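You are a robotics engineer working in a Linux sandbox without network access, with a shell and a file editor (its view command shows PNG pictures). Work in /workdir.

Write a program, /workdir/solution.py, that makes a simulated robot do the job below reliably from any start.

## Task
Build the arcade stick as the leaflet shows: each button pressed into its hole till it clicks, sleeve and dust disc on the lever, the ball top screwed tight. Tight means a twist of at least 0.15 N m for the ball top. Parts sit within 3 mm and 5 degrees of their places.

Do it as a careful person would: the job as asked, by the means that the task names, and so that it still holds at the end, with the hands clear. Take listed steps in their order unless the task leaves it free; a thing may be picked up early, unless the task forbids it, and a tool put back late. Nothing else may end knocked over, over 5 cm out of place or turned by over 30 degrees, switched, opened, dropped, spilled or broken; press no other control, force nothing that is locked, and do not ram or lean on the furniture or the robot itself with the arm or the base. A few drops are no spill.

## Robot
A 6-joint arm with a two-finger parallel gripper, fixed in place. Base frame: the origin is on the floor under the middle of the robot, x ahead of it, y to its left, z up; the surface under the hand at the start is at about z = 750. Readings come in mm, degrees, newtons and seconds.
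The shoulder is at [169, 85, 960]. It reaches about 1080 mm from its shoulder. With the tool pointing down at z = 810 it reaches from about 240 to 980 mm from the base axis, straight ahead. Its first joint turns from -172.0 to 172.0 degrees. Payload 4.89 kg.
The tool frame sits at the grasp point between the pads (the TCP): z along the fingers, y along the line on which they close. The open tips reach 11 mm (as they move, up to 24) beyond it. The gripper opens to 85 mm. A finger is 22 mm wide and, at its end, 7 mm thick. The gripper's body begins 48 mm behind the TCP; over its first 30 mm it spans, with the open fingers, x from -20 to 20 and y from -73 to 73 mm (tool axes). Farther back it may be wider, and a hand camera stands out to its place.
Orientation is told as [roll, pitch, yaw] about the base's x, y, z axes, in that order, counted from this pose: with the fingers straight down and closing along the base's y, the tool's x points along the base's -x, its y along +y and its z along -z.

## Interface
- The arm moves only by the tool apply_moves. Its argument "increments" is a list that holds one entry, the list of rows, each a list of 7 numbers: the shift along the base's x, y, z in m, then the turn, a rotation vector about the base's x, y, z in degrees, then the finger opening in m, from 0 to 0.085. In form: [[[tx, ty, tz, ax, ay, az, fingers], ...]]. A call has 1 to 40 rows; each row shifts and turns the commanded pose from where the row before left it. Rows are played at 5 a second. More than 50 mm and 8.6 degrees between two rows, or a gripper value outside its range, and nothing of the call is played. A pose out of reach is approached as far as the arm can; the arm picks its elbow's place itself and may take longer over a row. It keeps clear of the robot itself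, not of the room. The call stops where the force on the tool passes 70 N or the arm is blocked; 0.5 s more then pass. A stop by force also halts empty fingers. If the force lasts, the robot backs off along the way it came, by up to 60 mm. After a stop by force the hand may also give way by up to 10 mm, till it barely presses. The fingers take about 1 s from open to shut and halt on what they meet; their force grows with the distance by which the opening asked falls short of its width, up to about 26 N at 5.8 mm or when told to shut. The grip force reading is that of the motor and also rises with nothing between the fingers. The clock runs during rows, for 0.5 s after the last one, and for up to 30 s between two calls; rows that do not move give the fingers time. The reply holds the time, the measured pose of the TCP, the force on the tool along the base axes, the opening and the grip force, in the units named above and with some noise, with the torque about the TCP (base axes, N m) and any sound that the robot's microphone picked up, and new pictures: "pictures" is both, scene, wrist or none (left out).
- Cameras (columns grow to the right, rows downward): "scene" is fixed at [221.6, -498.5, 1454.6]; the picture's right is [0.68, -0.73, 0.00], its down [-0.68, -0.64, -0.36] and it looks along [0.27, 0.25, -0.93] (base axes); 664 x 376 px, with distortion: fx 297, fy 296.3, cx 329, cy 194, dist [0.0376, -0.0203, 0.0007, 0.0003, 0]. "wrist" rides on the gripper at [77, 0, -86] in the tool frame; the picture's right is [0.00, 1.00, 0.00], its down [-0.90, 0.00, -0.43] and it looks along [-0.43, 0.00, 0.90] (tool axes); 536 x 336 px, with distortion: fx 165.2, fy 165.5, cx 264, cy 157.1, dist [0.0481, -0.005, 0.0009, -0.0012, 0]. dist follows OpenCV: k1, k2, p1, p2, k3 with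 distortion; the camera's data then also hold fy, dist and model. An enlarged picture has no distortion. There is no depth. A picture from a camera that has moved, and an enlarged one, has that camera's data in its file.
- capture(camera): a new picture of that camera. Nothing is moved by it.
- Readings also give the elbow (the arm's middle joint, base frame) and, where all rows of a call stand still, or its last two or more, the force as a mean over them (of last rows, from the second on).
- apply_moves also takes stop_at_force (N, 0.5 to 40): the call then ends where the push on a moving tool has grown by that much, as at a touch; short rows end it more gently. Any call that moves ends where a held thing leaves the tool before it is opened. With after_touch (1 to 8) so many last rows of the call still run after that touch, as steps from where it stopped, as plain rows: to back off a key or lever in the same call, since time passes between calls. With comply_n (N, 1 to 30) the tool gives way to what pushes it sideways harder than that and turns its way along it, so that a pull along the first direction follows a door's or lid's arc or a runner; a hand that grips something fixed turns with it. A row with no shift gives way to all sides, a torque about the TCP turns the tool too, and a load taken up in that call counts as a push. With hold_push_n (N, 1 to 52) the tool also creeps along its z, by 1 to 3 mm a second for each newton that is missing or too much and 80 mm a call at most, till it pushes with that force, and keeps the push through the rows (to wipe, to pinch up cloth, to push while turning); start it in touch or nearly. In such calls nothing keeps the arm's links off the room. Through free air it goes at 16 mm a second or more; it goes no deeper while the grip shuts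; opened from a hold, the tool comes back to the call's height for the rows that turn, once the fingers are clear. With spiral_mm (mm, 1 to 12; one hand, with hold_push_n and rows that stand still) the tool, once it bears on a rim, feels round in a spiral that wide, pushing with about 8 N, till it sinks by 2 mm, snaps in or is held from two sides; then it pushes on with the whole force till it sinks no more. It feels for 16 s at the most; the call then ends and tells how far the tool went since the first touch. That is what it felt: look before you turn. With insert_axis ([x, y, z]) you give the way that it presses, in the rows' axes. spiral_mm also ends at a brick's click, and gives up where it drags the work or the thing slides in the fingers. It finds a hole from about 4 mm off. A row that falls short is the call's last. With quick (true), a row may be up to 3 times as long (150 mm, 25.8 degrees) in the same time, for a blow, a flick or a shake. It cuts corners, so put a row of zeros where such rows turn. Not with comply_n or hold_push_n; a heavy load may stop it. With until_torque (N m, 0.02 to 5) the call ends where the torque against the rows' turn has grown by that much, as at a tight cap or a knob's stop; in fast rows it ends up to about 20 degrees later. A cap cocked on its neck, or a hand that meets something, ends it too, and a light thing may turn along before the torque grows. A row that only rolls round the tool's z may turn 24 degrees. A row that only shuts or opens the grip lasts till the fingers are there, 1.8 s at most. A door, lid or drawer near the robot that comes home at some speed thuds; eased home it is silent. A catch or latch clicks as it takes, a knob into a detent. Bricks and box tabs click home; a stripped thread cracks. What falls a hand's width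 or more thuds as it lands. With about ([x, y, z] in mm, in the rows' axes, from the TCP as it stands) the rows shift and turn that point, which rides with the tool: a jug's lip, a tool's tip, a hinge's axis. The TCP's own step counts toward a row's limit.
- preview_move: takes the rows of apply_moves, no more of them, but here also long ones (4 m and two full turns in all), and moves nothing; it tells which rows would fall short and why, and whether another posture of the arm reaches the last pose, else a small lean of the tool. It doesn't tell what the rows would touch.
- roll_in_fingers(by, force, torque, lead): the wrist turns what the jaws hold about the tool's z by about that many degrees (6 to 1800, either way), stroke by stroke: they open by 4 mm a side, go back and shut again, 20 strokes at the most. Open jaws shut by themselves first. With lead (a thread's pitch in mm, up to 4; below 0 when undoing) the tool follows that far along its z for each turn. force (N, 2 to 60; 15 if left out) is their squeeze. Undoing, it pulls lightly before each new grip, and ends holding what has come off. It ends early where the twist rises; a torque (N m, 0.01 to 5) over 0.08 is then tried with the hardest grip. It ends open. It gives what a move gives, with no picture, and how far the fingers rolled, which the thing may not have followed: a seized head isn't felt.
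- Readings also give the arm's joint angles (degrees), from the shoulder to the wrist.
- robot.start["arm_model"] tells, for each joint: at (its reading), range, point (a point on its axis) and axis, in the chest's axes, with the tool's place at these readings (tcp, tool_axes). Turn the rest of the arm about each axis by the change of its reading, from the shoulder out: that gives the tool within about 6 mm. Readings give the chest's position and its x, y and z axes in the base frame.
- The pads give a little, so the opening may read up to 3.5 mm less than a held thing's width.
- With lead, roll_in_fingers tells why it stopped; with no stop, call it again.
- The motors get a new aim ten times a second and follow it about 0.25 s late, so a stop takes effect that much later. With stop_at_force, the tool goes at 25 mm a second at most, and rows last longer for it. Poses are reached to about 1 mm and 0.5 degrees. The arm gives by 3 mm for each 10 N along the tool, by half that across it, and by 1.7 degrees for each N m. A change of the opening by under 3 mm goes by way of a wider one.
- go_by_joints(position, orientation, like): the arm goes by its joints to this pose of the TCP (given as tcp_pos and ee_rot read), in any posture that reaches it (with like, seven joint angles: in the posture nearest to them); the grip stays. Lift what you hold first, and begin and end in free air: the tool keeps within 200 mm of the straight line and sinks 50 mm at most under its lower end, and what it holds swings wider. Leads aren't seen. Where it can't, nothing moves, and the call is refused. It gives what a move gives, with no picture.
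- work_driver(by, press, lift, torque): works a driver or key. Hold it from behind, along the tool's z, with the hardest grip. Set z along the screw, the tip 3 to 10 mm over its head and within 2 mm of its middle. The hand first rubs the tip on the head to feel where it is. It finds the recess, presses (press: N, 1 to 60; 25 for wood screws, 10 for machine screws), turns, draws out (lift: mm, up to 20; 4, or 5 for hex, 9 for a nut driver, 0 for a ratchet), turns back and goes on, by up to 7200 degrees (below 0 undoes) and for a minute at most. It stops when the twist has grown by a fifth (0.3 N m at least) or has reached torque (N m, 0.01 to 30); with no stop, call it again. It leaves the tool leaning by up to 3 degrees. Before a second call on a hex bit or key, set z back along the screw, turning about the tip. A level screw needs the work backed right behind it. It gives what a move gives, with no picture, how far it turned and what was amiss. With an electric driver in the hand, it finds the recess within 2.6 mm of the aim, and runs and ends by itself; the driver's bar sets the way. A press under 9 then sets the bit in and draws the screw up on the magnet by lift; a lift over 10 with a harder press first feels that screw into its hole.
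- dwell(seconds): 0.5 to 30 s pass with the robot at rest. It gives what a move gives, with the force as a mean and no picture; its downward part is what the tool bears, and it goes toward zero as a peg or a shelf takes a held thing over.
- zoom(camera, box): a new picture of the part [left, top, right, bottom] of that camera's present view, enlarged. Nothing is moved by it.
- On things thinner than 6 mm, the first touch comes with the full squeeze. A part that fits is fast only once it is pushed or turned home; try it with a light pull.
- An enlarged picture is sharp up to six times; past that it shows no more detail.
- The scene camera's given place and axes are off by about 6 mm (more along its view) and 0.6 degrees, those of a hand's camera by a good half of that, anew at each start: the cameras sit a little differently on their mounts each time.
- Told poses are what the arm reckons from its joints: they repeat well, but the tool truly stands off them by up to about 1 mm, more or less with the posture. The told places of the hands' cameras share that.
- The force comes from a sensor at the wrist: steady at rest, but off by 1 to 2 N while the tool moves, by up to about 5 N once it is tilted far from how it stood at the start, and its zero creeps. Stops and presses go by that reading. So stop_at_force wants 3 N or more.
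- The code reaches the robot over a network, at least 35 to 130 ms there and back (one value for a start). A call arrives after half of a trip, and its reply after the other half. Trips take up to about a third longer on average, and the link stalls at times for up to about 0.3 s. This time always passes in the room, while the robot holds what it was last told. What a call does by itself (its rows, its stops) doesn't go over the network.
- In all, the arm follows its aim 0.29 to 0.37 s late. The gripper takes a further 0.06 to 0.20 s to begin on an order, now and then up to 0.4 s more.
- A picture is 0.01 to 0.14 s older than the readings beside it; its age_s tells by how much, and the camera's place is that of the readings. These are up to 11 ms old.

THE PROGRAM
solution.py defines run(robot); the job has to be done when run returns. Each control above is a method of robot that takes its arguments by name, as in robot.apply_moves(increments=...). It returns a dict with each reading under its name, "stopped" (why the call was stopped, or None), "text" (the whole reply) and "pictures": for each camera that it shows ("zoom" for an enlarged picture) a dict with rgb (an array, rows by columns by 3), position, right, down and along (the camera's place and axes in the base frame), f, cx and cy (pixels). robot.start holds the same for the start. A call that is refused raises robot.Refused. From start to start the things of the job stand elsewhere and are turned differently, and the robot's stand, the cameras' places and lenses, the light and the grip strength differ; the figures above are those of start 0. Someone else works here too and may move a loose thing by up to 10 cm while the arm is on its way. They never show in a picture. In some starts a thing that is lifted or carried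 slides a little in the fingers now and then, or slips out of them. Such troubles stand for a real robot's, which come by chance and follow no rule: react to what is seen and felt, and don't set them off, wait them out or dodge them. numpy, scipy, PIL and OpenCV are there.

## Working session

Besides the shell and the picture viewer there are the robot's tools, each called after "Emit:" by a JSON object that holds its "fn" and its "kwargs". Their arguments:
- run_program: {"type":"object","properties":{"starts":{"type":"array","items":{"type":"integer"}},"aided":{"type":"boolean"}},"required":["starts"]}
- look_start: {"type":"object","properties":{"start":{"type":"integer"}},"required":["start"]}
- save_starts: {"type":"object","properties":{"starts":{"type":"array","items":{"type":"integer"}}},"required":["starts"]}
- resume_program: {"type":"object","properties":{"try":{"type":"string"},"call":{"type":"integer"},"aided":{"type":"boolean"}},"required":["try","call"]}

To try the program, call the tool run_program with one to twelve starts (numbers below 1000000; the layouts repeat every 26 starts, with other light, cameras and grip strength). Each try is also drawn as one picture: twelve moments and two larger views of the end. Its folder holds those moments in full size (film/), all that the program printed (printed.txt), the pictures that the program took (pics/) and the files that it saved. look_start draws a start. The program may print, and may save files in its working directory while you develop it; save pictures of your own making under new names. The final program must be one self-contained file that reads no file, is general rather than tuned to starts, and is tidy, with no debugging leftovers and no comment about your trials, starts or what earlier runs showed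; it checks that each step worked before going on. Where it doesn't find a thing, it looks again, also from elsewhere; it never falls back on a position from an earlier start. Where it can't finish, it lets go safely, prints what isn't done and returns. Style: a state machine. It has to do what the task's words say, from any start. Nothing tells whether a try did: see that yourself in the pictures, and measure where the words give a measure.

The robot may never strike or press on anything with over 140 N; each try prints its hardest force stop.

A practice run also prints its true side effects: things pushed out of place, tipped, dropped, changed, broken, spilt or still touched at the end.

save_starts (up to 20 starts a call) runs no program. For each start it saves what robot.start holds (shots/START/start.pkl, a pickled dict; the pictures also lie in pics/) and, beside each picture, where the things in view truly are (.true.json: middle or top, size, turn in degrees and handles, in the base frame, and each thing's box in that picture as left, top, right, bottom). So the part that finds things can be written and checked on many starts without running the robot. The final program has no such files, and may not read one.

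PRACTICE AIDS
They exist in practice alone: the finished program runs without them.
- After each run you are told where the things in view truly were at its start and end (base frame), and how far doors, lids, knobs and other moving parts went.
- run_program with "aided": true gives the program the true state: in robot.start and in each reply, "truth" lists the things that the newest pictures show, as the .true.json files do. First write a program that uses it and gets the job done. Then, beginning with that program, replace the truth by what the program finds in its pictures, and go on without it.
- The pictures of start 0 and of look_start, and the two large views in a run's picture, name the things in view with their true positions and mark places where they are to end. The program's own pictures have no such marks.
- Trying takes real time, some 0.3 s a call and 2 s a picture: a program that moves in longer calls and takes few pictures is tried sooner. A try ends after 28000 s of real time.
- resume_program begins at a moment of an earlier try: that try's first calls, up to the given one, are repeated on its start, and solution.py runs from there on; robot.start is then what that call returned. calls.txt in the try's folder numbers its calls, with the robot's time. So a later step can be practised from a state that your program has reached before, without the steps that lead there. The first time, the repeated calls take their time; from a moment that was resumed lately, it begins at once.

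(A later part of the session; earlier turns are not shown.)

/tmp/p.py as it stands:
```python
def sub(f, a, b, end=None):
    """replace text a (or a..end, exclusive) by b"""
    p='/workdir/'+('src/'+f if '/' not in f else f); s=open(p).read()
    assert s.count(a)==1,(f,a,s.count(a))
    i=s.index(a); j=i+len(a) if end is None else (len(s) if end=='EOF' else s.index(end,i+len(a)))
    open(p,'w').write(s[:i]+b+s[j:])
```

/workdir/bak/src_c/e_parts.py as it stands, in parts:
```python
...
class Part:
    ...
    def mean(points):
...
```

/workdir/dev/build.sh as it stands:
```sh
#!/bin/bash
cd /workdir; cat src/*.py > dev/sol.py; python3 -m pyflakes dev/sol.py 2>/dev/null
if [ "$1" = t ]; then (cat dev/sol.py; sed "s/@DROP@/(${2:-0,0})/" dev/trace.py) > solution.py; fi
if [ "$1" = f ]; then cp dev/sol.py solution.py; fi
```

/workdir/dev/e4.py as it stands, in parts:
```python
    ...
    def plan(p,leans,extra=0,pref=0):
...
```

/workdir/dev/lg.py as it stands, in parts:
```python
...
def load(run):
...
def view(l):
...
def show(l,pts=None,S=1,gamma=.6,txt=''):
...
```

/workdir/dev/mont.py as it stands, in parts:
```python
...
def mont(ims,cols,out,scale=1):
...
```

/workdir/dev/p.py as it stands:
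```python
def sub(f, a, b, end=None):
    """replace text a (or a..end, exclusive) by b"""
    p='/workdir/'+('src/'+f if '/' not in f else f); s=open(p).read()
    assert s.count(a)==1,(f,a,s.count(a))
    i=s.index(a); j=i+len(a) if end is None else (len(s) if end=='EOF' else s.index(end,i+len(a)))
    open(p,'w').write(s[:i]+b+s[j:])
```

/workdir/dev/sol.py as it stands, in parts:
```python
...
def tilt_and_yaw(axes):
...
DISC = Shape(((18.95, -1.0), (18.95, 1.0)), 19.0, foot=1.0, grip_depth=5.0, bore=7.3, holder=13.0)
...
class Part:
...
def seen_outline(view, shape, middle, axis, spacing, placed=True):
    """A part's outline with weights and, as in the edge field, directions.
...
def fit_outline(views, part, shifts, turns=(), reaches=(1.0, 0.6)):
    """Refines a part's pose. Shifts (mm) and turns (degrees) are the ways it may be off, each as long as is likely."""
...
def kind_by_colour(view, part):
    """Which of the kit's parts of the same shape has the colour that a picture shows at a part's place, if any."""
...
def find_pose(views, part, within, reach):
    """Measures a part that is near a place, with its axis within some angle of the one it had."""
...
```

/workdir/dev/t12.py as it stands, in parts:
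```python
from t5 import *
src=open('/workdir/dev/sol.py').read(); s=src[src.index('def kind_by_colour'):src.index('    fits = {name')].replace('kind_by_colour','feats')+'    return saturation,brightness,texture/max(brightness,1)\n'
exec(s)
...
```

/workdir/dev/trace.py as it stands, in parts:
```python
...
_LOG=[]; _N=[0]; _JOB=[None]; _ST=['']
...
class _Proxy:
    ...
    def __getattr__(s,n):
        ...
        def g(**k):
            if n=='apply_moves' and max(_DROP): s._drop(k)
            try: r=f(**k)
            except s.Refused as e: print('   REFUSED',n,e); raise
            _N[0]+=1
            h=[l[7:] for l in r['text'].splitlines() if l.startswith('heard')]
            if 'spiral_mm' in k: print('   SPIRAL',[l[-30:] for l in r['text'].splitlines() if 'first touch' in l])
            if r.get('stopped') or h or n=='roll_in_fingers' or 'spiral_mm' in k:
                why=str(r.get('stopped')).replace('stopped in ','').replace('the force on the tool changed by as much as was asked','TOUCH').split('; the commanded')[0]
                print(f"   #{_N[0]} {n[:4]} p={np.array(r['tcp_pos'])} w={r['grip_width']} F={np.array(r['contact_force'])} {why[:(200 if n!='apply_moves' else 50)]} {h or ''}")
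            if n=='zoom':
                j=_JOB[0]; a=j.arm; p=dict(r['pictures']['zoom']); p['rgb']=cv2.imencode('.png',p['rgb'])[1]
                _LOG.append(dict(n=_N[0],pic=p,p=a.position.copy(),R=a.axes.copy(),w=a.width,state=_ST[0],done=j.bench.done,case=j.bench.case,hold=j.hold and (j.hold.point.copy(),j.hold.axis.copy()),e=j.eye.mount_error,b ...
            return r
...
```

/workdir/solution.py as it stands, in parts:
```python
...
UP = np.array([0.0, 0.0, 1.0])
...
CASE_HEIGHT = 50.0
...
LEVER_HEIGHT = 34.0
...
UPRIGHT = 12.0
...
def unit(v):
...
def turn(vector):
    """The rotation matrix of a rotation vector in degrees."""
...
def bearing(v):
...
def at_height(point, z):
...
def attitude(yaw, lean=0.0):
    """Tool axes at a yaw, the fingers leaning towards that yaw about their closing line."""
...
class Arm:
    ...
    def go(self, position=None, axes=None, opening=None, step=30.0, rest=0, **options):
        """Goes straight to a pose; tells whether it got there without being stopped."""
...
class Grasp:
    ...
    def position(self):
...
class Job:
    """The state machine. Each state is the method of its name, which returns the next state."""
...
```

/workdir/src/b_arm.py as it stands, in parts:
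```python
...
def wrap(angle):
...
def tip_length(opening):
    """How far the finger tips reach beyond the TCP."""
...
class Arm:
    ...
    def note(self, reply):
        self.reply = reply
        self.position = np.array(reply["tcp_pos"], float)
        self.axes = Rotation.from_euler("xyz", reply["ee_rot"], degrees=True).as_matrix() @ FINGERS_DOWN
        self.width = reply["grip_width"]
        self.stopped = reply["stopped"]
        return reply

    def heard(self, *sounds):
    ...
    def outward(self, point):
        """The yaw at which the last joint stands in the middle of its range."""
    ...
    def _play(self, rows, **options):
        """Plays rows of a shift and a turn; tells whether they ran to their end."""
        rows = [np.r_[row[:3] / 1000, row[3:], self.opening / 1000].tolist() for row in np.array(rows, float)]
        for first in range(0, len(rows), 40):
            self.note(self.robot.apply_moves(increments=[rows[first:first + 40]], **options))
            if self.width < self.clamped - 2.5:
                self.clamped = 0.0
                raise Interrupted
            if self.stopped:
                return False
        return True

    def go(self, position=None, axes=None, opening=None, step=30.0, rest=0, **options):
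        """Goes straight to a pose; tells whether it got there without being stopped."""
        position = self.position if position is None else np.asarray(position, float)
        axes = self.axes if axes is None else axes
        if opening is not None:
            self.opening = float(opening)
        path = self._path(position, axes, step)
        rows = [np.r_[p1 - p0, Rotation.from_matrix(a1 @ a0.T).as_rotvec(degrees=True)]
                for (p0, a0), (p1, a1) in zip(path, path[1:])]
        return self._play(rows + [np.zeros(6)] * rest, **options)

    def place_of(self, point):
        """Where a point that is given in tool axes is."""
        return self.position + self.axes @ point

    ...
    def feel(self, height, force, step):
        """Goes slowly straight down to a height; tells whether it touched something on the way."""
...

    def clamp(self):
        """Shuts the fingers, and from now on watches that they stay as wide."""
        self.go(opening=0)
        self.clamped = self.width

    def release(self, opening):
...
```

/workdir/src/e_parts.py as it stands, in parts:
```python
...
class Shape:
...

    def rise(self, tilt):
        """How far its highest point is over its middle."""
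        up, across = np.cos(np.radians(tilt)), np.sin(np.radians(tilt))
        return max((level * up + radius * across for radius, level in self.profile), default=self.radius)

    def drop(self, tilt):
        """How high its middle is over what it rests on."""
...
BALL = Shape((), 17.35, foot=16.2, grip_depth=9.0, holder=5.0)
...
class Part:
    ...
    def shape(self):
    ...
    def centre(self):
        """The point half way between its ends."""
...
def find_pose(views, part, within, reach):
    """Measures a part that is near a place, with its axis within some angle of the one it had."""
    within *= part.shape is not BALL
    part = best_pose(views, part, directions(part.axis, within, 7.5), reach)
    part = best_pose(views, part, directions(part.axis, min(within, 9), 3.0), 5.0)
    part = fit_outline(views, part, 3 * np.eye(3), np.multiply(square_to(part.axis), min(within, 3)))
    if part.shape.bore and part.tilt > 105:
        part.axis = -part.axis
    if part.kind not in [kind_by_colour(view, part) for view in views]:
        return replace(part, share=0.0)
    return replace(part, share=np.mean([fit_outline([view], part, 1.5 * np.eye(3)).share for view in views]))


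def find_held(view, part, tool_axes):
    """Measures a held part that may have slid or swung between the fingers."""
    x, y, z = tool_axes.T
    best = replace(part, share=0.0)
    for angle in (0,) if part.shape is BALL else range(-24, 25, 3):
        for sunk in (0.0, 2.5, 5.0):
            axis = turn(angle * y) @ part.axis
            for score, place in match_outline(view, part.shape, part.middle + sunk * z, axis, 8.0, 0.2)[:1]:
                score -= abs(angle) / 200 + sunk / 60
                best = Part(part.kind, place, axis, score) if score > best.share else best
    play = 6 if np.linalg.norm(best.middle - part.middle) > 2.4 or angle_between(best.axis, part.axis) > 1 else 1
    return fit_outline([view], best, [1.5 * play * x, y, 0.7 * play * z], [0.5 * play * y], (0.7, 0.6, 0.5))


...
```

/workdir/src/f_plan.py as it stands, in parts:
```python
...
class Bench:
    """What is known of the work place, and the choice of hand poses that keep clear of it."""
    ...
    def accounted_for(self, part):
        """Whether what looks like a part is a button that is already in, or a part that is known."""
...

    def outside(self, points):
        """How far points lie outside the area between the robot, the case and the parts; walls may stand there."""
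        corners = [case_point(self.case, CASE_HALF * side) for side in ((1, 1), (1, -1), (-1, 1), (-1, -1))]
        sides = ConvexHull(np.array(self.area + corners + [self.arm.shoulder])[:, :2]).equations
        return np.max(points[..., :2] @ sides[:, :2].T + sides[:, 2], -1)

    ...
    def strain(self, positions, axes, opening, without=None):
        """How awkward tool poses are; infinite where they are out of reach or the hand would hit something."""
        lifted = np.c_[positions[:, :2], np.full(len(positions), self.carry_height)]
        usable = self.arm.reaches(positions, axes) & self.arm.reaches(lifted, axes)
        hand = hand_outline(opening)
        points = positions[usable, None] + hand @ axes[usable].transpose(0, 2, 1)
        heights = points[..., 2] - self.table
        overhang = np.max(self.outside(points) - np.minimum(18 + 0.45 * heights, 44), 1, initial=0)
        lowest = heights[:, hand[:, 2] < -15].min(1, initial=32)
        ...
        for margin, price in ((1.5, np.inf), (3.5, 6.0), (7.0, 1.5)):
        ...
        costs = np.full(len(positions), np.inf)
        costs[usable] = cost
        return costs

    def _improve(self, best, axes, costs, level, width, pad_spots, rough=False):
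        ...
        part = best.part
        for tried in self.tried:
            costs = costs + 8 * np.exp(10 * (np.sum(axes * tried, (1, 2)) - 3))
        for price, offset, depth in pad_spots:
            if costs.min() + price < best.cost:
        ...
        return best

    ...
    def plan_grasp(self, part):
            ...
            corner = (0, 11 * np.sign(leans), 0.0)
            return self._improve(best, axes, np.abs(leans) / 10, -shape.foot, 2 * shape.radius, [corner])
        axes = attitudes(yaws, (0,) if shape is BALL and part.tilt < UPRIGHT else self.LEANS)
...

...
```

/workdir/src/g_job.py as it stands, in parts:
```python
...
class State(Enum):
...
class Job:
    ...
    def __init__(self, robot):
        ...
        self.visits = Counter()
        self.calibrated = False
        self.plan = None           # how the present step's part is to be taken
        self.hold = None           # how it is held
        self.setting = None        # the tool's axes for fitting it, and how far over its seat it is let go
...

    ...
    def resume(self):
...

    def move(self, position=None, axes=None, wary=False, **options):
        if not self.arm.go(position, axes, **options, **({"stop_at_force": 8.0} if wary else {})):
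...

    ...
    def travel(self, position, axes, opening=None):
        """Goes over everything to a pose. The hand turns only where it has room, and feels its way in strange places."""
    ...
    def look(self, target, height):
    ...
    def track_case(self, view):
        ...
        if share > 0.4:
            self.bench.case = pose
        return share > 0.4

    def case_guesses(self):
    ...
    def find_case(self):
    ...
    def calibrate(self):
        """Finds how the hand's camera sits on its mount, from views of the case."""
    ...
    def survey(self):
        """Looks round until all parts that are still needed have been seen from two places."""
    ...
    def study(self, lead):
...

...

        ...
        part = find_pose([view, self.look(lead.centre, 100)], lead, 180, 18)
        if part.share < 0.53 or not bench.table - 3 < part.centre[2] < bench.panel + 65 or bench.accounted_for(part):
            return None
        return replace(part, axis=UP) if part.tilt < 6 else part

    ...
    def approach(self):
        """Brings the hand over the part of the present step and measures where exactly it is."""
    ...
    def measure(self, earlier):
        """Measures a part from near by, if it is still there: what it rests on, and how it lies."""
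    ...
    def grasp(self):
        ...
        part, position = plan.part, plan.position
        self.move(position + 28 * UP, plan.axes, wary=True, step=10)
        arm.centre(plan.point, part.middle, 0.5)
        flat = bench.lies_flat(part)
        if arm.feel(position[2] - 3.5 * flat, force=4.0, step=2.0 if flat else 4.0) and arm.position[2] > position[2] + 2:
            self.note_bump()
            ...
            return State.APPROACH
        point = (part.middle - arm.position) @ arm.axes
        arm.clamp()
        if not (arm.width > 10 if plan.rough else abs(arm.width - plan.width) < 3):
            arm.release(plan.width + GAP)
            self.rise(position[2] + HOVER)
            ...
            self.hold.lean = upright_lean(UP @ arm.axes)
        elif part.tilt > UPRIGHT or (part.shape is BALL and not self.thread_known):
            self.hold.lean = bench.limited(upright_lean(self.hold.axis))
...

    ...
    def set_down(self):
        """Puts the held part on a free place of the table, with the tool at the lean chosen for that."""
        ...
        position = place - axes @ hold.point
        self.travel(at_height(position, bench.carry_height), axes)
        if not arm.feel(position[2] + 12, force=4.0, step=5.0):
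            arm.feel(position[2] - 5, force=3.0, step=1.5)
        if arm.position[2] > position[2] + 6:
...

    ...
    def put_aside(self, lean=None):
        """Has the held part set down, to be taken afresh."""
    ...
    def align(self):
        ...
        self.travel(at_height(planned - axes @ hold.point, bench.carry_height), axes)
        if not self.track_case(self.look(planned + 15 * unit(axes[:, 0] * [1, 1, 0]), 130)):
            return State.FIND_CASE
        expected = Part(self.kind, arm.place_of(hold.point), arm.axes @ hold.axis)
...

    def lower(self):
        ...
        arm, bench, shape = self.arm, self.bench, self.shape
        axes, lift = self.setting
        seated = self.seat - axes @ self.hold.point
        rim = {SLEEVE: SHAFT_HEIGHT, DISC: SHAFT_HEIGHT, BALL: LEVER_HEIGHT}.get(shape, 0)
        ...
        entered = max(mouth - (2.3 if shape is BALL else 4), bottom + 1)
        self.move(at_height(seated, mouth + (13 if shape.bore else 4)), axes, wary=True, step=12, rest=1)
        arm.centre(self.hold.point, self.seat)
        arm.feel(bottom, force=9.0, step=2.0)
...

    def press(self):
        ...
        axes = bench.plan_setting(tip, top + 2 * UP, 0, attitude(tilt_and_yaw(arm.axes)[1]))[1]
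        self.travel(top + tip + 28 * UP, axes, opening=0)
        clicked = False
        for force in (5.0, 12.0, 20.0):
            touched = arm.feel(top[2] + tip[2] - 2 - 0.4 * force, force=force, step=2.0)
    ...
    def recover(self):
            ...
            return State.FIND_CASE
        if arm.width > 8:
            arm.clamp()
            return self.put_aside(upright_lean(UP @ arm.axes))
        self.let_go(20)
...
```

Emit:
{"fn": "run_program", "kwargs": {"starts": [35], "aided": true}}

```text
start 35: the program ran to its end; ended at 1 s after 2 calls; force stops 0; side effects: none; picture: runs/019_start35/film.png
truly, at the start (base frame, mm): arcade stick case middle [215.0, -544.0, 792.0], turned 90.0 degrees; lever sleeve middle [594.0, -692.0, 762.0], turned 39.0 degrees; dust disc middle [165.0, -785.0, 764.0], turned -179.0 degrees; blue arcade button middle [337.0, -574.0, 766.0], turned -119.0 degrees; red arcade button middle [343.0, -450.0, 766.0], turned -2.0 degrees; yellow arcade button middle [494.0, -654.0, 766.0], turned -123.0 degrees; green arcade button middle [299.0, -708.0, 766.0], turned -75.0 degrees; red arcade button middle [184.0, -717.0, 766.0], turned -41.0 degrees; yellow arcade button middle [392.0, -621.0, 766.0], turned -82.0 degrees; green arcade button middle [383.0, -791.0, 766.0], turned -68.0 degrees; blue arcade button middle [416.0, -700.0, 766.0], turned 89.0 degrees; small white button middle [311.0, -787.0, 764.0], turned 90.0 degrees; small white button middle [438.0, -785.0, 764.0], turned 16.0 degrees; ball top middle [258.0, -772.0, 767.0], turned 20.0 degrees; fume fan leaflet middle [-100.0, -929.0, 883.0], turned 180.0 degrees; cell cover middle [-255.0, -675.0, 762.0], turned 180.0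 degrees
truly, at the end (base frame, mm): arcade stick case middle [215.0, -544.0, 792.0], turned 90.0 degrees; lever sleeve middle [594.0, -692.0, 762.0], turned 39.0 degrees; dust disc middle [165.0, -785.0, 764.0], turned -179.0 degrees; blue arcade button middle [337.0, -574.0, 766.0], turned -119.0 degrees; red arcade button middle [343.0, -450.0, 766.0], turned -2.0 degrees; yellow arcade button middle [494.0, -654.0, 766.0], turned -123.0 degrees; green arcade button middle [299.0, -708.0, 766.0], turned -75.0 degrees; red arcade button middle [184.0, -717.0, 766.0], turned -41.0 degrees; yellow arcade button middle [392.0, -621.0, 766.0], turned -82.0 degrees; green arcade button middle [383.0, -791.0, 766.0], turned -68.0 degrees; blue arcade button middle [416.0, -700.0, 766.0], turned 89.0 degrees; small white button middle [311.0, -787.0, 764.0], turned 90.0 degrees; small white button middle [438.0, -785.0, 764.0], turned 16.0 degrees; ball top middle [258.0, -772.0, 767.0], turned 20.0 degrees; fume fan leaflet middle [-100.0, -929.0, 883.0], turned 180.0 degrees; cell cover middle [-255.0, -675.0, 762.0], turned 180.0 degrees
```

```bash
cd /workdir && head -40 runs/019_start35/printed.txt | cut -c1-700
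```

```text
XX [-215.7, -745.5, 1115.7] [-120.0, 45.8, 0.0, 29.1, 74.9, 90.0, -120.0] [ 60.1   0.2 960.1] (np.float64(0.968231434842867), np.float64(-119.99801846497563)) 817.0833684647664
XX [ 210.1 -569.2 1031. ] (array([ 0., -0.,  0.]), np.float64(-88.30801898871444))
XX [([-216.0, -746.0, 1116.0], 0, [0.968, -119.998]), ([-206.0, -742.0, 1114.0], -2, [0.96, -117.628]), ([-188.0, -734.0, 1110.0], -6, [0.943, -112.862]), ([-161.0, -723.0, 1105.0], -11, [0.92, -105.991]), ([-135.0, -712.0, 1100.0], -17, [0.898, -99.043])]
XX would fall short: row 1, 2, 3, 4, 5, 6, 7, 8, 9, 10, 11, 12, 13, 14, 15, 16, 17, 18 (row 1: the arm would meet the robot's body; short by 5.0 mm and 1.0 degrees; another posture of the arm reaches the last pose)
XX time: 0.9
tcp_pos: [-211.3, -743.7, 1114.5]
ee_rot: [0.0, 0.0, -1.1]
contact_force: [0.0, 0.2, 0.2]
wrist_torque: [-0.06, 0.01, -0.02]
grip_width: 85.2
gripper_force: 0.1
joint angles: [-119.8, 45.0, 0.0, 30.9, 75.8, 90.0, -118.7]
elbow: [-83.0, -264.0, 1261.0]
out of reach, approached as far as the arm can: row 1 (row 1: the arm would meet the robot's body; short by 5.0 mm and 1.0 degrees)
joints allow a turn about the tool's z of: [290.0, -50.0]
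chest position: [0.1, 0.2, 960.1]
chest axes: [[1.0, 0.0, 0.0], [0.0, 1.0, 0.0], [0.0, 0.0, 1.0]] None
                                                                                                                                                                                                                                                                                                                                                                                                                                                                                                                                                                                                                                                                                                                            
```

```bash
cd /workdir && cat > dev/x_s.py <<'E'

def run(robot):
    j=Job(robot); a=j.arm
    def pv(*legs):
        p,ax=a.position,a.axes; rows=[]
        for q,x in legs:
            rows.append(np.r_[(q-p)/1000,Rotation.from_matrix(x@ax.T).as_rotvec(degrees=True),.085].tolist()); p,ax=q,x
        t=robot.preview_move(increments=[rows])['text']
        return t[:150].replace('would fall short: ','').replace("the arm would meet the robot's body",'BODY').replace('\n',' ')
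    r=(a.position-a.shoulder)*[1,1,0]
    def pol(ang,rad=None,z=None):
        v=turn(UP*ang)@r
        if rad: v=unit(v)*rad
        return at_height(a.shoulder+v,z or a.position[2]),turn(UP*ang)@a.axes
    print('XX radius',np.linalg.norm(r),bearing(r))
    for n,l in dict(arc10=pol(10),arcm10=pol(-10),arc30=pol(30),inw=pol(0,700),inw2=pol(0,600),up=pol(0,None,1150),down=pol(0,None,1050),down2=pol(0,None,1000),out=pol(0,810)).items(): print('XX',n,pv(l))
    print('XX yaw',pv((a.position,attitude(-30))))
    a.go(*pol(12)); print('XX',a.position,a.reply['joint angles'])
    r=(a.position-a.shoulder)*[1,1,0]
    for z in (1100,900):
      for rad in (750,600,450,330):
        print('XX z',z,'rad',rad,[ (ang,pv(pol(20),pol(20,rad,z),pol(ang,rad,z))[:22]) for ang in (0,-10,-20,-30)])
    print(' '*4000)
E
dev/build.sh t; cat dev/x_s.py >> solution.py
```

```text
(no output)
```

Emit:
{"fn": "run_program", "kwargs": {"starts": [35], "aided": true}}

```text
start 35: the program ran to its end; ended at 4 s after 43 calls; force stops 0; side effects: none; picture: runs/020_start35/film.png
truly, at the start (base frame, mm): arcade stick case middle [215.0, -544.0, 792.0], turned 90.0 degrees; lever sleeve middle [594.0, -692.0, 762.0], turned 39.0 degrees; dust disc middle [165.0, -785.0, 764.0], turned -179.0 degrees; blue arcade button middle [337.0, -574.0, 766.0], turned -119.0 degrees; red arcade button middle [343.0, -450.0, 766.0], turned -2.0 degrees; yellow arcade button middle [494.0, -654.0, 766.0], turned -123.0 degrees; green arcade button middle [299.0, -708.0, 766.0], turned -75.0 degrees; red arcade button middle [184.0, -717.0, 766.0], turned -41.0 degrees; yellow arcade button middle [392.0, -621.0, 766.0], turned -82.0 degrees; green arcade button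 middle [383.0, -791.0, 766.0], turned -68.0 degrees; blue arcade button middle [416.0, -700.0, 766.0], turned 89.0 degrees; small white button middle [311.0, -787.0, 764.0], turned 90.0 degrees; small white button middle [438.0, -785.0, 764.0], turned 16.0 degrees; ball top middle [258.0, -772.0, 767.0], turned 20.0 degrees; fume fan leaflet middle [-100.0, -929.0, 883.0], turned 180.0 degrees; cell cover middle [-255.0, -675.0, 762.0], turned 180.0 degrees
truly, at the end (base frame, mm): arcade stick case middle [215.0, -544.0, 792.0], turned 90.0 degrees; lever sleeve middle [594.0, -692.0, 762.0], turned 39.0 degrees; dust disc middle [165.0, -785.0, 764.0], turned -179.0 degrees; blue arcade button middle [337.0, -574.0, 766.0], turned -119.0 degrees; red arcade button middle [343.0, -450.0, 766.0], turned -2.0 degrees; yellow arcade button middle [494.0, -654.0, 766.0], turned -123.0 degrees; green arcade button middle [299.0, -708.0, 766.0], turned -75.0 degrees; red arcade button middle [184.0, -717.0, 766.0], turned -41.0 degrees; yellow arcade button middle [392.0, -621.0, 766.0], turned -82.0 degrees; green arcade button middle [383.0, -791.0, 766.0], turned -68.0 degrees; blue arcade button middle [416.0, -700.0, 766.0], turned 89.0 degrees; small white button middle [311.0, -787.0, 764.0], turned 90.0 degrees; small white button middle [438.0, -785.0, 764.0], turned 16.0 degrees; ball top middle [258.0, -772.0, 767.0], turned 20.0 degrees; fume fan leaflet middle [-100.0, -929.0, 883.0], turned 180.0 degrees; square fan middle [5.0, -765.0, 762.0], turned -174.0 degrees
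```

```bash
cd /workdir && head -22 runs/020_start35/printed.txt | cut -c1-220
```

```text
XX radius 795.0686322576184 -110.29710683364075
XX arc10 every row is in reach
XX arcm10 row 1 (row 1: BODY; short by 128.0 mm and 10.0 degrees; no clear posture reaches the last pose from h
XX arc30 every row is in reach
XX inw row 1 (row 1: BODY; short by 92.0 mm and 0.0 degrees; no clear posture reaches the last pose from her
XX inw2 row 1 (row 1: BODY; short by 192.0 mm and 0.0 degrees; another posture of the arm reaches the last po
XX up every row is in reach
XX down row 1 (row 1: BODY; short by 52.0 mm and 0.0 degrees; no clear posture reaches the last pose from her
XX down2 row 1 (row 1: BODY; short by 101.0 mm and 0.0 degrees; no clear posture reaches the last pose from he
XX out every row is in reach
XX yaw every row is in reach
XX [ -54.2 -785.7 1115.8] [-108.0, 45.6, 0.0, 29.6, 75.2, 90.0, -120.1]
XX z 1100 rad 750 [(0, 'every row is in reach'), (-10, 'row 3 (row 3: BODY; sh'), (-20, 'row 3 (row 3: BODY; sh'), (-30, 'row 3 (row 3: BODY; sh')]
XX z 1100 rad 600 [(0, 'every row is in reach'), (-10, 'row 3 (row 3: BODY; sh'), (-20, 'row 3 (row 3: BODY; sh'), (-30, 'row 3 (row 3: BODY; sh')]
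XX z 1100 rad 450 [(0, 'row 3 (row 3: BODY; sh'), (-10, 'row 3 (row 3: BODY; sh'), (-20, 'row 3 (row 3: BODY; sh'), (-30, 'row 3 (row 3: BODY; sh')]
XX z 1100 rad 330 [(0, 'row 3 (row 3: BODY; sh'), (-10, 'row 3 (row 3: BODY; sh'), (-20, 'row 3 (row 3: BODY; sh'), (-30, 'row 3 (row 3: BODY; sh')]
XX z 900 rad 750 [(0, 'every row is in reach'), (-10, 'row 3 (row 3: BODY; sh'), (-20, 'row 3 (row 3: BODY; sh'), (-30, 'row 3 (row 3: BODY; sh')]
XX z 900 rad 600 [(0, 'row 3 (row 3: BODY; sh'), (-10, 'row 3 (row 3: BODY; sh'), (-20, 'row 3 (row 3: BODY; sh'), (-30, 'row 3 (row 3: BODY; sh')]
XX z 900 rad 450 [(0, 'row 3 (row 3: BODY; sh'), (-10, 'row 3 (row 3: BODY; sh'), (-20, 'row 3 (row 3: BODY; sh'), (-30, 'row 3 (row 3: BODY; sh')]
XX z 900 rad 330 [(0, 'row 3 (row 3: BODY; sh'), (-10, 'row 3 (row 3: BODY; sh'), (-20, 'row 3 (row 3: BODY; sh'), (-30, 'row 3 (row 3: BODY; sh')]
                                                                                                                                                                                                                            
```

View /workdir/runs/020_start35/film/00_0s.png

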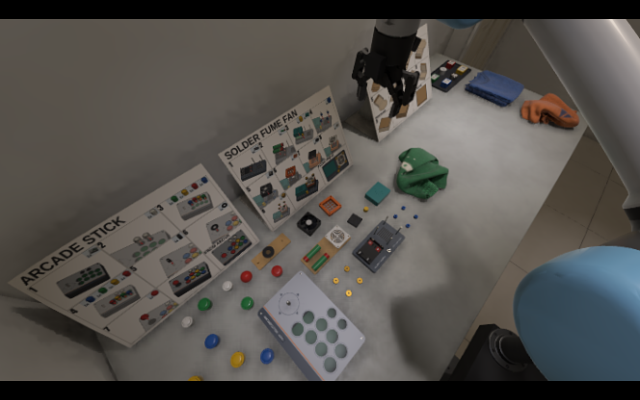

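```bash
cd /workdir && for s in 31 32 33; do echo == $s; sed -n '/\[11\] search/,$p' runs/018_start$s/printed.txt | grep -vE "fit_case|search_case|fit_outline|find_pose|^\[11\] (check|recover|find_case)|^    \[" | cut -c1-125 | head -$((s==31?22:32)); done
```

```text
== 31
[11] search #678 t=1755 pic=202
[11] approach #684 t=1761 pic=205
      measure None
[11] search #688 t=1776 pic=206
[11] approach #695 t=1784 pic=209
      measure None
[11] search #699 t=1801 pic=210
[11] approach #728 t=1864 pic=225
      measure None
[11] search #732 t=1880 pic=226
[11] approach #775 t=1982 pic=249
      measure None
[11] search #779 t=1995 pic=250
[11] approach #834 t=2117 pic=281
      measure None
[11] search #838 t=2137 pic=282
[11] survey #936 t=2347 pic=337
    ball0.91
[11] approach #986 t=2430 pic=365
[11] search #986 t=2430 pic=365
[11] approach #1018 t=2500 pic=385
      measure None
== 32
[11] search #438 t=909 pic=99
[11] approach #444 t=915 pic=102
[11] search #444 t=915 pic=102
[11] approach #449 t=928 pic=105
      measure disc[446.1 578.4 800.5]t0b0s0.94
    grasp(c3.6 yaw42lean36 [10.4  0.  21.6] w38)
[11] grasp #453 t=941 pic=106
   #455 appl p=[442.5 575.4 823.7] w=50.0 F=[-0.8  1.4  1.1] row 18: TOUCH 
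   #456 appl p=[443.2 575.2 825.8] w=0.0 F=[-0.1  1.5  0.1] row 1: the held thing left the tool 
[11] approach #458 t=951 pic=106
      measure disc[442.7 585.  800.5]t0b0s0.94
[11] approach #460 t=953 pic=107
      measure disc[442.5 584.7 800.5]t0b0s0.94
    grasp(c3.6 yaw48lean-36 [-10.4   0.   21.6] w38)
[11] grasp #465 t=960 pic=108
   #467 appl p=[445.5 588.2 823.3] w=50.0 F=[-0.6 -2.6  1. ] row 18: TOUCH 
[11] approach #470 t=972 pic=108
      measure disc[438.1 586.  800.5]t0b0s0.95
    grasp(c3.6 yaw48lean-36 [-10.4   0.   21.6] w38)
[11] grasp #472 t=973 pic=109
   #474 appl p=[441.8 588.9 823.4] w=50.0 F=[-0.1 -2.7  1. ] row 18: TOUCH 
   #476 appl p=[441.4 588.7 853.3] w=0.0 F=[-1.2 -2.5  0.1] row 6: the held thing left the tool 
[11] search #483 t=992 pic=111
[11] approach #488 t=998 pic=114
      measure disc[437.4 580.3 800.6]t0b0s0.92
    grasp(c3.6 yaw48lean-36 [-10.4   0.   21.6] w38)
[11] grasp #492 t=1011 pic=115
   #495 appl p=[441.  583.7 823.3] w=50.4 F=[-0.9 -2.2  0.8] row 19: TOUCH 
    hold [-9.5  0.  21.2] up-lean -36 None w 36.9 
[11] align #497 t=1022 pic=115
   #499 appl p=[424.6 582.7 885.6] w=0.0 F=[-0.6 -2.5 -0.4] row 4: the held thing left the tool ['thud']
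[11] search #505 t=1033 pic=117
== 33
[11] search #516 t=1115 pic=105
[11] approach #522 t=1121 pic=108
      measure disc[648.8 329.8 751. ]t0b0s0.92
    grasp(c3.6 yaw36lean36 [10.4  0.  21.6] w38)
[11] grasp #526 t=1136 pic=109
    hold [ 9.7 -0.  20.6] up-lean 36 None w 36.7 
[11] align #535 t=1153 pic=109
      find_held d=[ 1.  -0.2  0.9] turn=0.2 share=0.95
    hold [10.8 -0.2 21.5] up-lean 36 None w 36.7 [yaw36lean36, 1.95]
[11] lower #539 t=1157 pic=111
   #549 appl p=[444.  286.6 862.6] w=22.6 F=[ 0.9 -0.3 -0.9] row 2: the held thing left the tool 
[11] search #556 t=1181 pic=113
[11] approach #562 t=1187 pic=116
      measure disc[447.2 286.5 822.3]t44b-74s0.88
    grasp(c0.3 yaw104lean-0 [-3.4  0.  17.4] w38)
[11] grasp #565 t=1200 pic=117
    hold [-3.5 -0.  17.7] up-lean -44 -44.13088522195227 w 37.4 
[11] set_down #573 t=1214 pic=117
   #577 appl p=[616.3 418.5 774.3] w=37.4 F=[0.4 0.7 0.6] row 6: TOUCH 
    at [616.5 418.7 819.2] yaw84lean-44
[11] approach #579 t=1228 pic=117
      measure disc[616.9 410.2 750.8]t0b0s0.90
    grasp(c3.6 yaw48lean-36 [-10.4   0.   21.6] w38)
[11] grasp #584 t=1237 pic=118
   #587 appl p=[619.4 413.6 773.8] w=49.1 F=[-0.7  1.2  1.2] row 18: TOUCH 
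   #589 appl p=[619.4 413.6 847. ] w=0.0 F=[-1.   0.3  0.6] row 9: the held thing left the tool 
[11] search #596 t=1259 pic=120
[11] approach #602 t=1265 pic=123
      measure disc[614.3 410.5 750.6]t0b0s0.93
    grasp(c3.6 yaw48lean-36 [-10.4   0.   21.6] w38)
[11] grasp #606 t=1280 pic=124
   #608 appl p=[616.8 413.4 773.6] w=50.3 F=[-1.   0.4  1.4] row 18: TOUCH 
```

```bash
cd /workdir && grep -E "TOUCH|force" runs/018_start31/printed.txt | tail -3 | cut -c1-140; grep -B4 -m1 "TOUCH" <(sed -n '/pic=385/,$p' runs/018_start31/printed.txt) | cut -c1-150; python3 - <<'E'
import sys; sys.path.insert(0,'dev')
from lg import *
L=load('018_start31'); ims=[]
for i in (204,205,209):
    l=L[i]; v=view(l); p=Part('disc',l['target'],UP); f=find_pose([v],p,0,25); print(i,tilt_and_yaw(l['R']),f.share,kind_by_colour(v,f),fit_outline([v],f,1.5*np.eye(3)).share)
    ims.append(show(l,seen_outline(v,DISC,f.middle,f.axis,3)[0]))
L=load('018_start33')
ims+=[show(l) for l in [l for l in L if l['done']==11 and l['state']=='align' and l['height']==130][1:4]]
L=load('018_start32')
ims+=[show(L[i]) for i in (105,106,108)]
mont(ims,3,'/workdir/pics/m.png',.7)
E
```

```text
   #1257 appl p=[943.1 492.6 863. ] w=50.3 F=[-1.8  0.8  0.1] row 4: TOUCH 
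   #1266 appl p=[943.8 493.2 865.3] w=50.3 F=[-0.7  0.7 -0.2] row 2: TOUCH 
   #1275 appl p=[939.3 495.4 860.6] w=50.3 F=[-2.6  0.6 -1.1] row 4: TOUCH 
      find_pose pic450 x2 disc[698.7 193.9 750.2]t0b0s0.34 -> disc[688.9 186.1 780.9]t65b0s0.00
      find_pose pic452 x2 disc[933.  430.4 750.2]t0b0s0.33 -> disc[897.2 428.6 763.7]t48b-14s0.00
      find_pose pic456 x2 disc[960.6 497.1 750.2]t0b0s0.31 -> disc[952.5 492.3 760.4]t39b-17s0.66
[11] approach #1157 t=2816 pic=457
   #1160 appl p=[943.2 493.4 870.8] w=50.3 F=[ 0.   0.7 -0.5] row 3: TOUCH 
204 (array([ 0.13, -0.06,  0.  ]), np.float64(18.500087266506902)) 0.8167599768956191 disc 0.8167599768956191
205 (array([-11.11,  34.24,   0.  ]), np.float64(17.83249197700054)) 0.0 None 0.8798755410992954
209 (array([-11.08,  34.15,   0.  ]), np.float64(17.832395524879722)) 0.0 None 0.8608637829556801
```

View /workdir/pics/m.png

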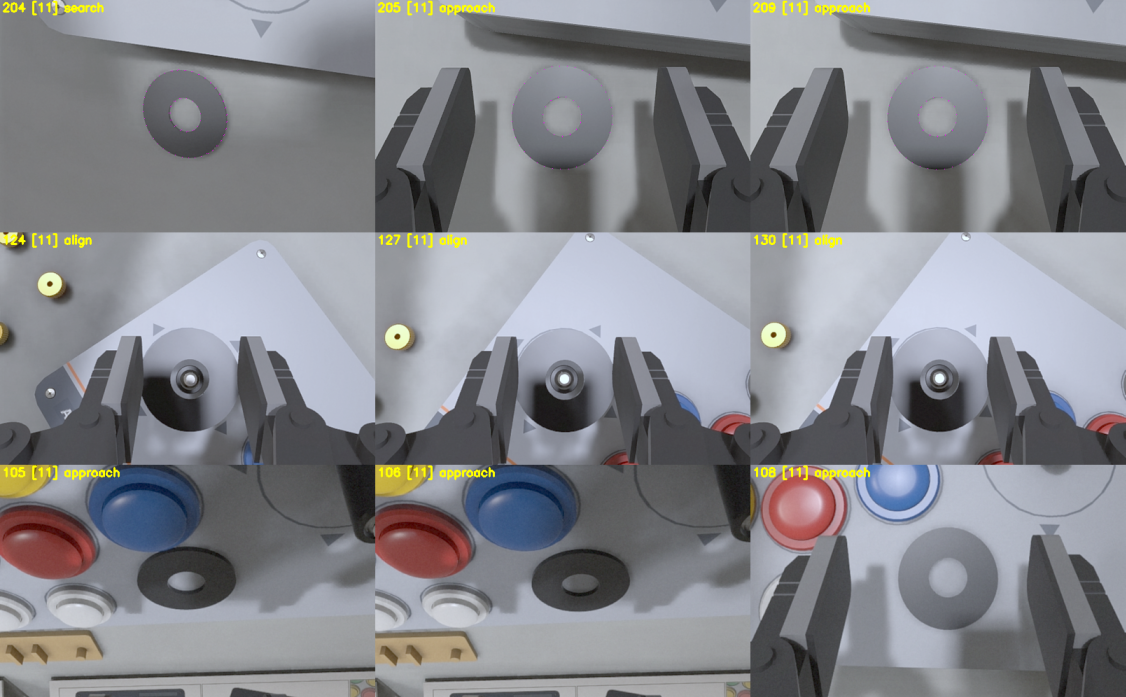

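```bash
cd /workdir && python3 - <<'E'
import sys; sys.path.insert(0,'/workdir/dev')
from p import sub
sub('e_parts.py','''    if part.kind not in [kind_by_colour(view, part) for view in views]:
''','''    share = np.mean([fit_outline([view], part, 1.5 * np.eye(3)).share for view in views])
    kinds = {kind_by_colour(view, part) for view in views}
    # Glare may hide a part's colour; then the outline has to fit all the better.
    return replace(part, share=share if part.kind in kinds else share - 0.22 if kinds == {None} else 0.0)


''',end='def find_held(')
# falling short
sub('b_arm.py','''        self.stopped = reply["stopped"]
''','''        self.stopped = reply["stopped"]
        self.short = "out of reach" in reply["text"]
''')
sub('b_arm.py','''            if self.stopped:
                return False
        return True
''','''            if self.stopped or self.short:
                break
        return not self.stopped
''')
sub('b_arm.py','tells whether they ran to their end."""','tells whether nothing stopped them."""')
sub('b_arm.py','tells whether it got there without being stopped."""','tells whether nothing stopped it."""')
sub('b_arm.py','    def place_of(self, point):','''    def swing_towards(self, target):
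        """Turns the whole arm a little towards a target; tells whether that was called for and went well."""
        angle = np.clip(wrap(bearing(target - self.shoulder) - bearing(self.position - self.shoulder)), -8, 8)
        position = self.shoulder + turn(UP * angle) @ (self.position - self.shoulder)
        return abs(angle) > 3 and self.go(position, turn(UP * angle) @ self.axes, stop_at_force=8.0) and not self.short

    def place_of(self, point):''')
sub('g_job.py','    def move(self, position=None','''    def move(self, position, axes=None, wary=False, **options):
        """Goes to a pose, or as near as the arm gets; round the robot's own body if that is in the way."""
        arm = self.arm
        axes = arm.axes if axes is None else axes
        for _ in range(4):
            if not arm.go(position, axes, **options, **({"stop_at_force": 8.0} if wary else {})):
                raise Interrupted
            if not (arm.short and arm.swing_towards(position)):
                break

    def insist(self, position):
        """Makes sure that the last move got to where it should."""
        if np.linalg.norm(self.arm.position - position) > 4:
            raise Interrupted

''',end='    def rise(')
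sub('g_job.py','''        self.move(position + 28 * UP, plan.axes, wary=True, step=10)
''','''        self.move(position + 28 * UP, plan.axes, wary=True, step=10, rest=1)
        self.insist(position + 28 * UP)
''')
sub('g_job.py','''        self.travel(at_height(position, bench.carry_height), axes)
''','''        self.travel(at_height(position, bench.carry_height), axes)
        self.insist(at_height(position, bench.carry_height))
''')
sub('g_job.py','''        self.move(at_height(seated, mouth + (13 if shape.bore else 4)), axes, wary=True, step=12, rest=1)
''','''        above = at_height(seated, mouth + (13 if shape.bore else 4))
        self.move(above, axes, wary=True, step=12, rest=1)
        self.insist(above)
''')
sub('g_job.py','''        self.travel(top + tip + 28 * UP, axes, opening=0)
''','''        self.travel(top + tip + 28 * UP, axes, opening=0)
        self.insist(top + tip + 28 * UP)
''')
sub('f_plan.py','''        for tried in self.tried:
            costs = costs + 8 * np.exp(10 * (np.sum(axes * tried, (1, 2)) - 3))
''','')
sub('f_plan.py','''        costs[usable] = cost
        return costs
''','''        costs[usable] = cost
        return costs + sum(8 * np.exp(10 * (np.sum(axes * tried, (1, 2)) - 3)) for tried in self.tried)
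''')
# case freshness, no setting down of the disc, printed pictures
sub('g_job.py','''        self.calibrated = False
''','''        self.calibrated = False
        self.case_fresh = False    # whether the case has been found anew since the last part was lowered
''')
sub('g_job.py','''                bench.case = pose
                return self.resume()
        return State.GIVE_UP''','''                bench.case, self.case_fresh = pose, bool(self.hold)
                return self.resume()
        return State.GIVE_UP''')
sub('g_job.py','''[1, 1, 0]), 130)):
''','''[1, 1, 0]), 130)) and not self.case_fresh:
''')
sub('g_job.py','''        axes, lift = self.setting
''','''        (axes, lift), self.case_fresh = self.setting, False
''')
sub('g_job.py','''        elif part.tilt > UPRIGHT or (part.shape is BALL and not self.thread_known):''','''        elif part.tilt > (55 if part.shape is DISC else UPRIGHT) or (part.shape is BALL and not self.thread_known):''')
sub('g_job.py','''        if part.share < 0.53 or not bench.table - 3 < part.centre[2] < bench.panel + 65 or bench.accounted_for(part):
''','''        if part.share < 0.53 or not bench.plausible(part) or bench.accounted_for(part):
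''')
sub('f_plan.py','    def outside(self, points):','''    def plausible(self, part):
        """Whether a part can be where it seems to be. Round the work area stand leaflets with pictures of parts."""
        height = part.middle[2] - self.table - part.shape.drop(part.tilt)
        if self.outside(part.centre) < 25:
            return -5 < height < CASE_HEIGHT + LEVER_HEIGHT + 5
        return abs(height) < 5 and np.min(np.abs(part.tilt - np.array(part.shape.tilts))) < 10

    def outside(self, points):''')
E
python3 - <<'E'
import re
p='/workdir/dev/trace.py'; s=open(p).read()
s=s.replace("""            if 'spiral_mm' in k: print('   SPIRAL'""","""            if 'out of reach' in r['text']: print('   SHORT',[l[45:150] for l in r['text'].splitlines() if 'out of reach' in l])
            if 'spiral_mm' in k: print('   SPIRAL'""")
open(p,'w').write(s)
E
cat > dev/x_disc.py <<'E'

# ======== experiment: pinching the flat disc
def run(robot):
    r=_Proxy(robot); j=Job(r); a=j.arm; b=j.bench
    try:
        j.find_case(); j.calibrate(); j.survey(); b.done=11; b.__class__.filled=property(lambda s:0)
        while j.approach() is not State.GRASP: pass
        j.grasp(); j.put_aside(); j.set_down(); home=b.parts[-1].middle.copy()
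        for lean,shut,shift,extra in [(l,s,d,e) for l,e in ((-36,0),(-36,3),(-48,0),(36,0)) for s in (0,35) for d in (-1.2,0,1.2)]:
            b.parts=[p for p in b.parts if p.kind!='disc']
            j.travel(at_height(home,b.table+110),attitude(a.outward(home)),60); v=j.look(home,200)
            c=[np.array(t['centre']) for t in _LOG[-1]['truth'] if 'disc' in t['name']][0]
            part=j.measure(Part('disc',c,UP))
            if part is None: print('XX lost',c); break
            axes=np.array([attitude(y,lean) for y in range(0,360,6)])
            corner=np.array([np.sign(lean)*11,0,tip_length(38)])
            pos=at_height(part.middle,b.table)-axes@corner-shift*unit(axes[:,:,2]*[1,1,0])*-1
            c=b.strain(pos+2*UP,axes,48,part); i=c.argmin()
            if not np.isfinite(c[i]): print('XX no room',lean); continue
            axes,pos=axes[i],pos[i]
            j.travel(pos+25*UP,axes,48); a.centre(corner,pos+axes@corner,.3)
            a.feel(pos[2]-6,force=4.0,step=2.0); z=a.position[2]
            if extra: a.go(a.position-extra*UP)
            a.go(opening=shut,rest=3); w=[a.width,a.reply['gripper_force']]; off=(a.position-pos)@unit(axes[:,2]*[1,1,0])
            a.go(pos+12*UP,step=4,rest=2); w.append(a.width)
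            for n in range(3):
                a.go(pos+12*UP+(n%2*2-1)*12*axes[:,1],step=30); w.append(a.width)
            a.go(pos+12*UP,rest=10); j.look(part.middle,60)
            up=[(t['centre'][2],t['tilt']) for t in _LOG[-1]['truth'] if 'disc' in t['name']]
            print('XX',lean,extra,shut,shift,f'off {off:.1f}',w,up)
            a.go(at_height(pos,z+1.5),step=4); a.release(50); j.rise(z+45)
    finally:
        _pickle.dump(_LOG,open('log.pkl','wb')); print(' '*4000)
E
dev/build.sh t; cat dev/x_disc.py >> solution.py
```

```text
(no output)
```

Emit:
{"fn": "run_program", "kwargs": {"starts": [35], "aided": true}}

```text
start 35: the program ran to its end; ended at 1091 s after 712 calls; force stops 0; side effects: none; picture: runs/021_start35/film.png
truly, at the start (base frame, mm): arcade stick case middle [215.0, -544.0, 792.0], turned 90.0 degrees; lever sleeve middle [594.0, -692.0, 762.0], turned 39.0 degrees; dust disc middle [165.0, -785.0, 764.0], turned -179.0 degrees; blue arcade button middle [337.0, -574.0, 766.0], turned -119.0 degrees; red arcade button middle [343.0, -450.0, 766.0], turned -2.0 degrees; yellow arcade button middle [494.0, -654.0, 766.0], turned -123.0 degrees; green arcade button middle [299.0, -708.0, 766.0], turned -75.0 degrees; red arcade button middle [184.0, -717.0, 766.0], turned -41.0 degrees; yellow arcade button middle [392.0, -621.0, 766.0], turned -82.0 degrees; green arcade button middle [383.0, -791.0, 766.0], turned -68.0 degrees; blue arcade button middle [416.0, -700.0, 766.0], turned 89.0 degrees; small white button middle [311.0, -787.0, 764.0], turned 90.0 degrees; small white button middle [438.0, -785.0, 764.0], turned 16.0 degrees; ball top middle [258.0, -772.0, 767.0], turned 20.0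 degrees; fume fan leaflet middle [-100.0, -929.0, 883.0], turned 180.0 degrees; cell cover middle [-255.0, -675.0, 762.0], turned 180.0 degrees
truly, at the end (base frame, mm): arcade stick case middle [215.0, -544.0, 792.0], turned 90.0 degrees; lever sleeve middle [594.0, -692.0, 762.0], turned 39.0 degrees; dust disc middle [422.0, -545.0, 751.0], turned -145.0 degrees; blue arcade button middle [337.0, -574.0, 766.0], turned -119.0 degrees; red arcade button middle [343.0, -450.0, 766.0], turned -2.0 degrees; yellow arcade button middle [494.0, -654.0, 766.0], turned -123.0 degrees; green arcade button middle [299.0, -708.0, 766.0], turned -75.0 degrees; red arcade button middle [184.0, -717.0, 766.0], turned -41.0 degrees; yellow arcade button middle [392.0, -621.0, 766.0], turned -82.0 degrees; green arcade button middle [383.0, -791.0, 766.0], turned -68.0 degrees; blue arcade button middle [416.0, -700.0, 766.0], turned 89.0 degrees; small white button middle [311.0, -787.0, 764.0], turned 90.0 degrees; small white button middle [438.0, -785.0, 764.0], turned 16.0 degrees; ball top middle [258.0, -772.0, 767.0], turned 20.0 degrees; thumb nut middle [79.0, -525.0, 756.0], turned 180.0 degrees; thumb nut middle [79.0, -575.0, 756.0], turned 180.0 degrees
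```

```bash
cd /workdir && grep -E "XX|Error|SHORT" runs/021_start35/printed.txt | cut -c1-130
```

```text
   SHORT ["n: row 1 (row 1: the arm would meet the robot's body; short by 5.0 mm and 1.0 degrees)"]
XX -36 0 0 -1.2 off -1.0 [0.0, 28.9, 0.0, 0.0, 0.0, 0.0] [(751.0, 0)]
XX -36 0 0 0 off -1.3 [0.0, 28.6, 0.0, 0.0, 0.0, 0.0] [(751.0, 0)]
XX -36 0 0 1.2 off -0.6 [0.0, 28.4, 0.0, 0.0, 0.0, 0.0] [(751.0, 0)]
XX -36 0 35 -1.2 off -0.6 [36.9, 3.6, 35.2, 35.2, 35.2, 35.2] [(751.0, 0)]
XX -36 0 35 0 off -0.6 [37.6, 6.0, 34.8, 34.8, 34.8, 34.8] [(751.0, 0)]
XX -36 0 35 1.2 off -1.0 [37.2, 8.1, 34.4, 34.4, 34.4, 34.4] [(751.0, 0)]
XX -36 3 0 -1.2 off -1.1 [36.9, 38.7, 36.9, 36.9, 36.9, 36.9] [(762.0, 0)]
XX -36 3 0 0 off -1.4 [37.2, 36.7, 37.2, 37.2, 37.2, 37.2] [(762.0, 0)]
XX -36 3 0 1.2 off -0.7 [37.2, 39.1, 0.0, 0.0, 0.0, 0.0] [(751.0, 0)]
XX -36 3 35 -1.2 off -0.7 [37.2, 9.2, 37.2, 37.2, 37.2, 37.2] [(762.0, 1)]
XX -36 3 35 0 off -1.5 [37.2, 5.7, 37.2, 37.2, 37.2, 37.2] [(762.0, 0)]
XX -36 3 35 1.2 off -1.4 [37.2, 5.5, 37.2, 37.2, 37.2, 37.2] [(763.0, 0)]
XX -48 0 0 -1.2 off -0.7 [37.2, 39.0, 37.2, 37.2, 37.2, 37.2] [(762.0, 1)]
XX -48 0 0 0 off -0.8 [37.2, 38.7, 37.2, 37.2, 37.2, 37.2] [(763.0, 0)]
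XX -48 0 0 1.2 off -0.7 [37.2, 34.5, 0.0, 0.0, 0.0, 0.0] [(751.0, 0)]
XX -48 0 35 -1.2 off -0.6 [36.9, 4.3, 36.9, 36.9, 36.9, 36.9] [(763.0, 0)]
XX -48 0 35 0 off -0.5 [36.9, 4.2, 36.9, 36.9, 36.9, 36.9] [(763.0, 0)]
XX -48 0 35 1.2 off -0.5 [36.9, 4.5, 36.9, 36.9, 36.9, 36.9] [(763.0, 0)]
XX 36 0 0 -1.2 off 0.4 [36.9, 38.7, 36.9, 36.9, 36.9, 36.9] [(762.0, 0)]
XX 36 0 0 0 off -0.0 [36.9, 37.8, 36.9, 36.9, 36.9, 36.9] [(763.0, 0)]
XX 36 0 0 1.2 off -0.0 [36.9, 37.5, 36.9, 36.9, 36.9, 36.9] [(763.0, 0)]
XX 36 0 35 -1.2 off -0.0 [36.9, 4.4, 36.9, 36.9, 36.9, 36.9] [(762.0, 0)]
XX 36 0 35 0 off -0.4 [36.9, 3.9, 36.9, 36.9, 36.9, 36.9] [(762.0, 0)]
XX 36 0 35 1.2 off 0.1 [36.9, 3.8, 36.9, 36.9, 36.9, 36.9] [(763.0, 0)]
```

```bash
cd /workdir && python3 - <<'E'
import sys; sys.path.insert(0,'/workdir/dev')
from p import sub
sub('b_arm.py','''    def clamp(self):
        """Shuts the fingers, and from now on watches that they stay as wide."""
        self.go(opening=0)
''','''    def clamp(self, opening=0.0):
        """Closes the fingers on something, and from now on watches that they stay as wide."""
        self.clamped = 0.0
        self.go(opening=opening, rest=2 * bool(opening))
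''')
sub('g_job.py','''        point = (part.middle - arm.position) @ arm.axes
        arm.clamp()
''','''        if flat:
            arm.go(arm.position - 3 * UP)
        point = (part.middle - arm.position) @ arm.axes
        arm.clamp(plan.width - 4 if flat else 0)
''')
sub('g_job.py','position[2] - 3.5 * flat,','position[2] - 5 * flat,')
sub('g_job.py','''        if arm.width > 8:
            arm.clamp()
''','''        arm.clamp()
        if arm.width > 8:
''')
sub('f_plan.py','np.abs(leans) / 10, -shape.foot','np.where(leans > 0, 0, 5 + leans / 10), -shape.foot')
E
cat > dev/x_lever.py <<'E'

# ======== experiment: lever parts only
_survey=Job.survey
def _sv(self):
    r=_survey(self)
    if self.bench.done==0: self.bench.done=10
    return r
Job.survey=_sv
Bench.filled=property(lambda s:0)
E
dev/build.sh t 0,1; cat dev/x_lever.py >> solution.py
```

```text
(no output)
```

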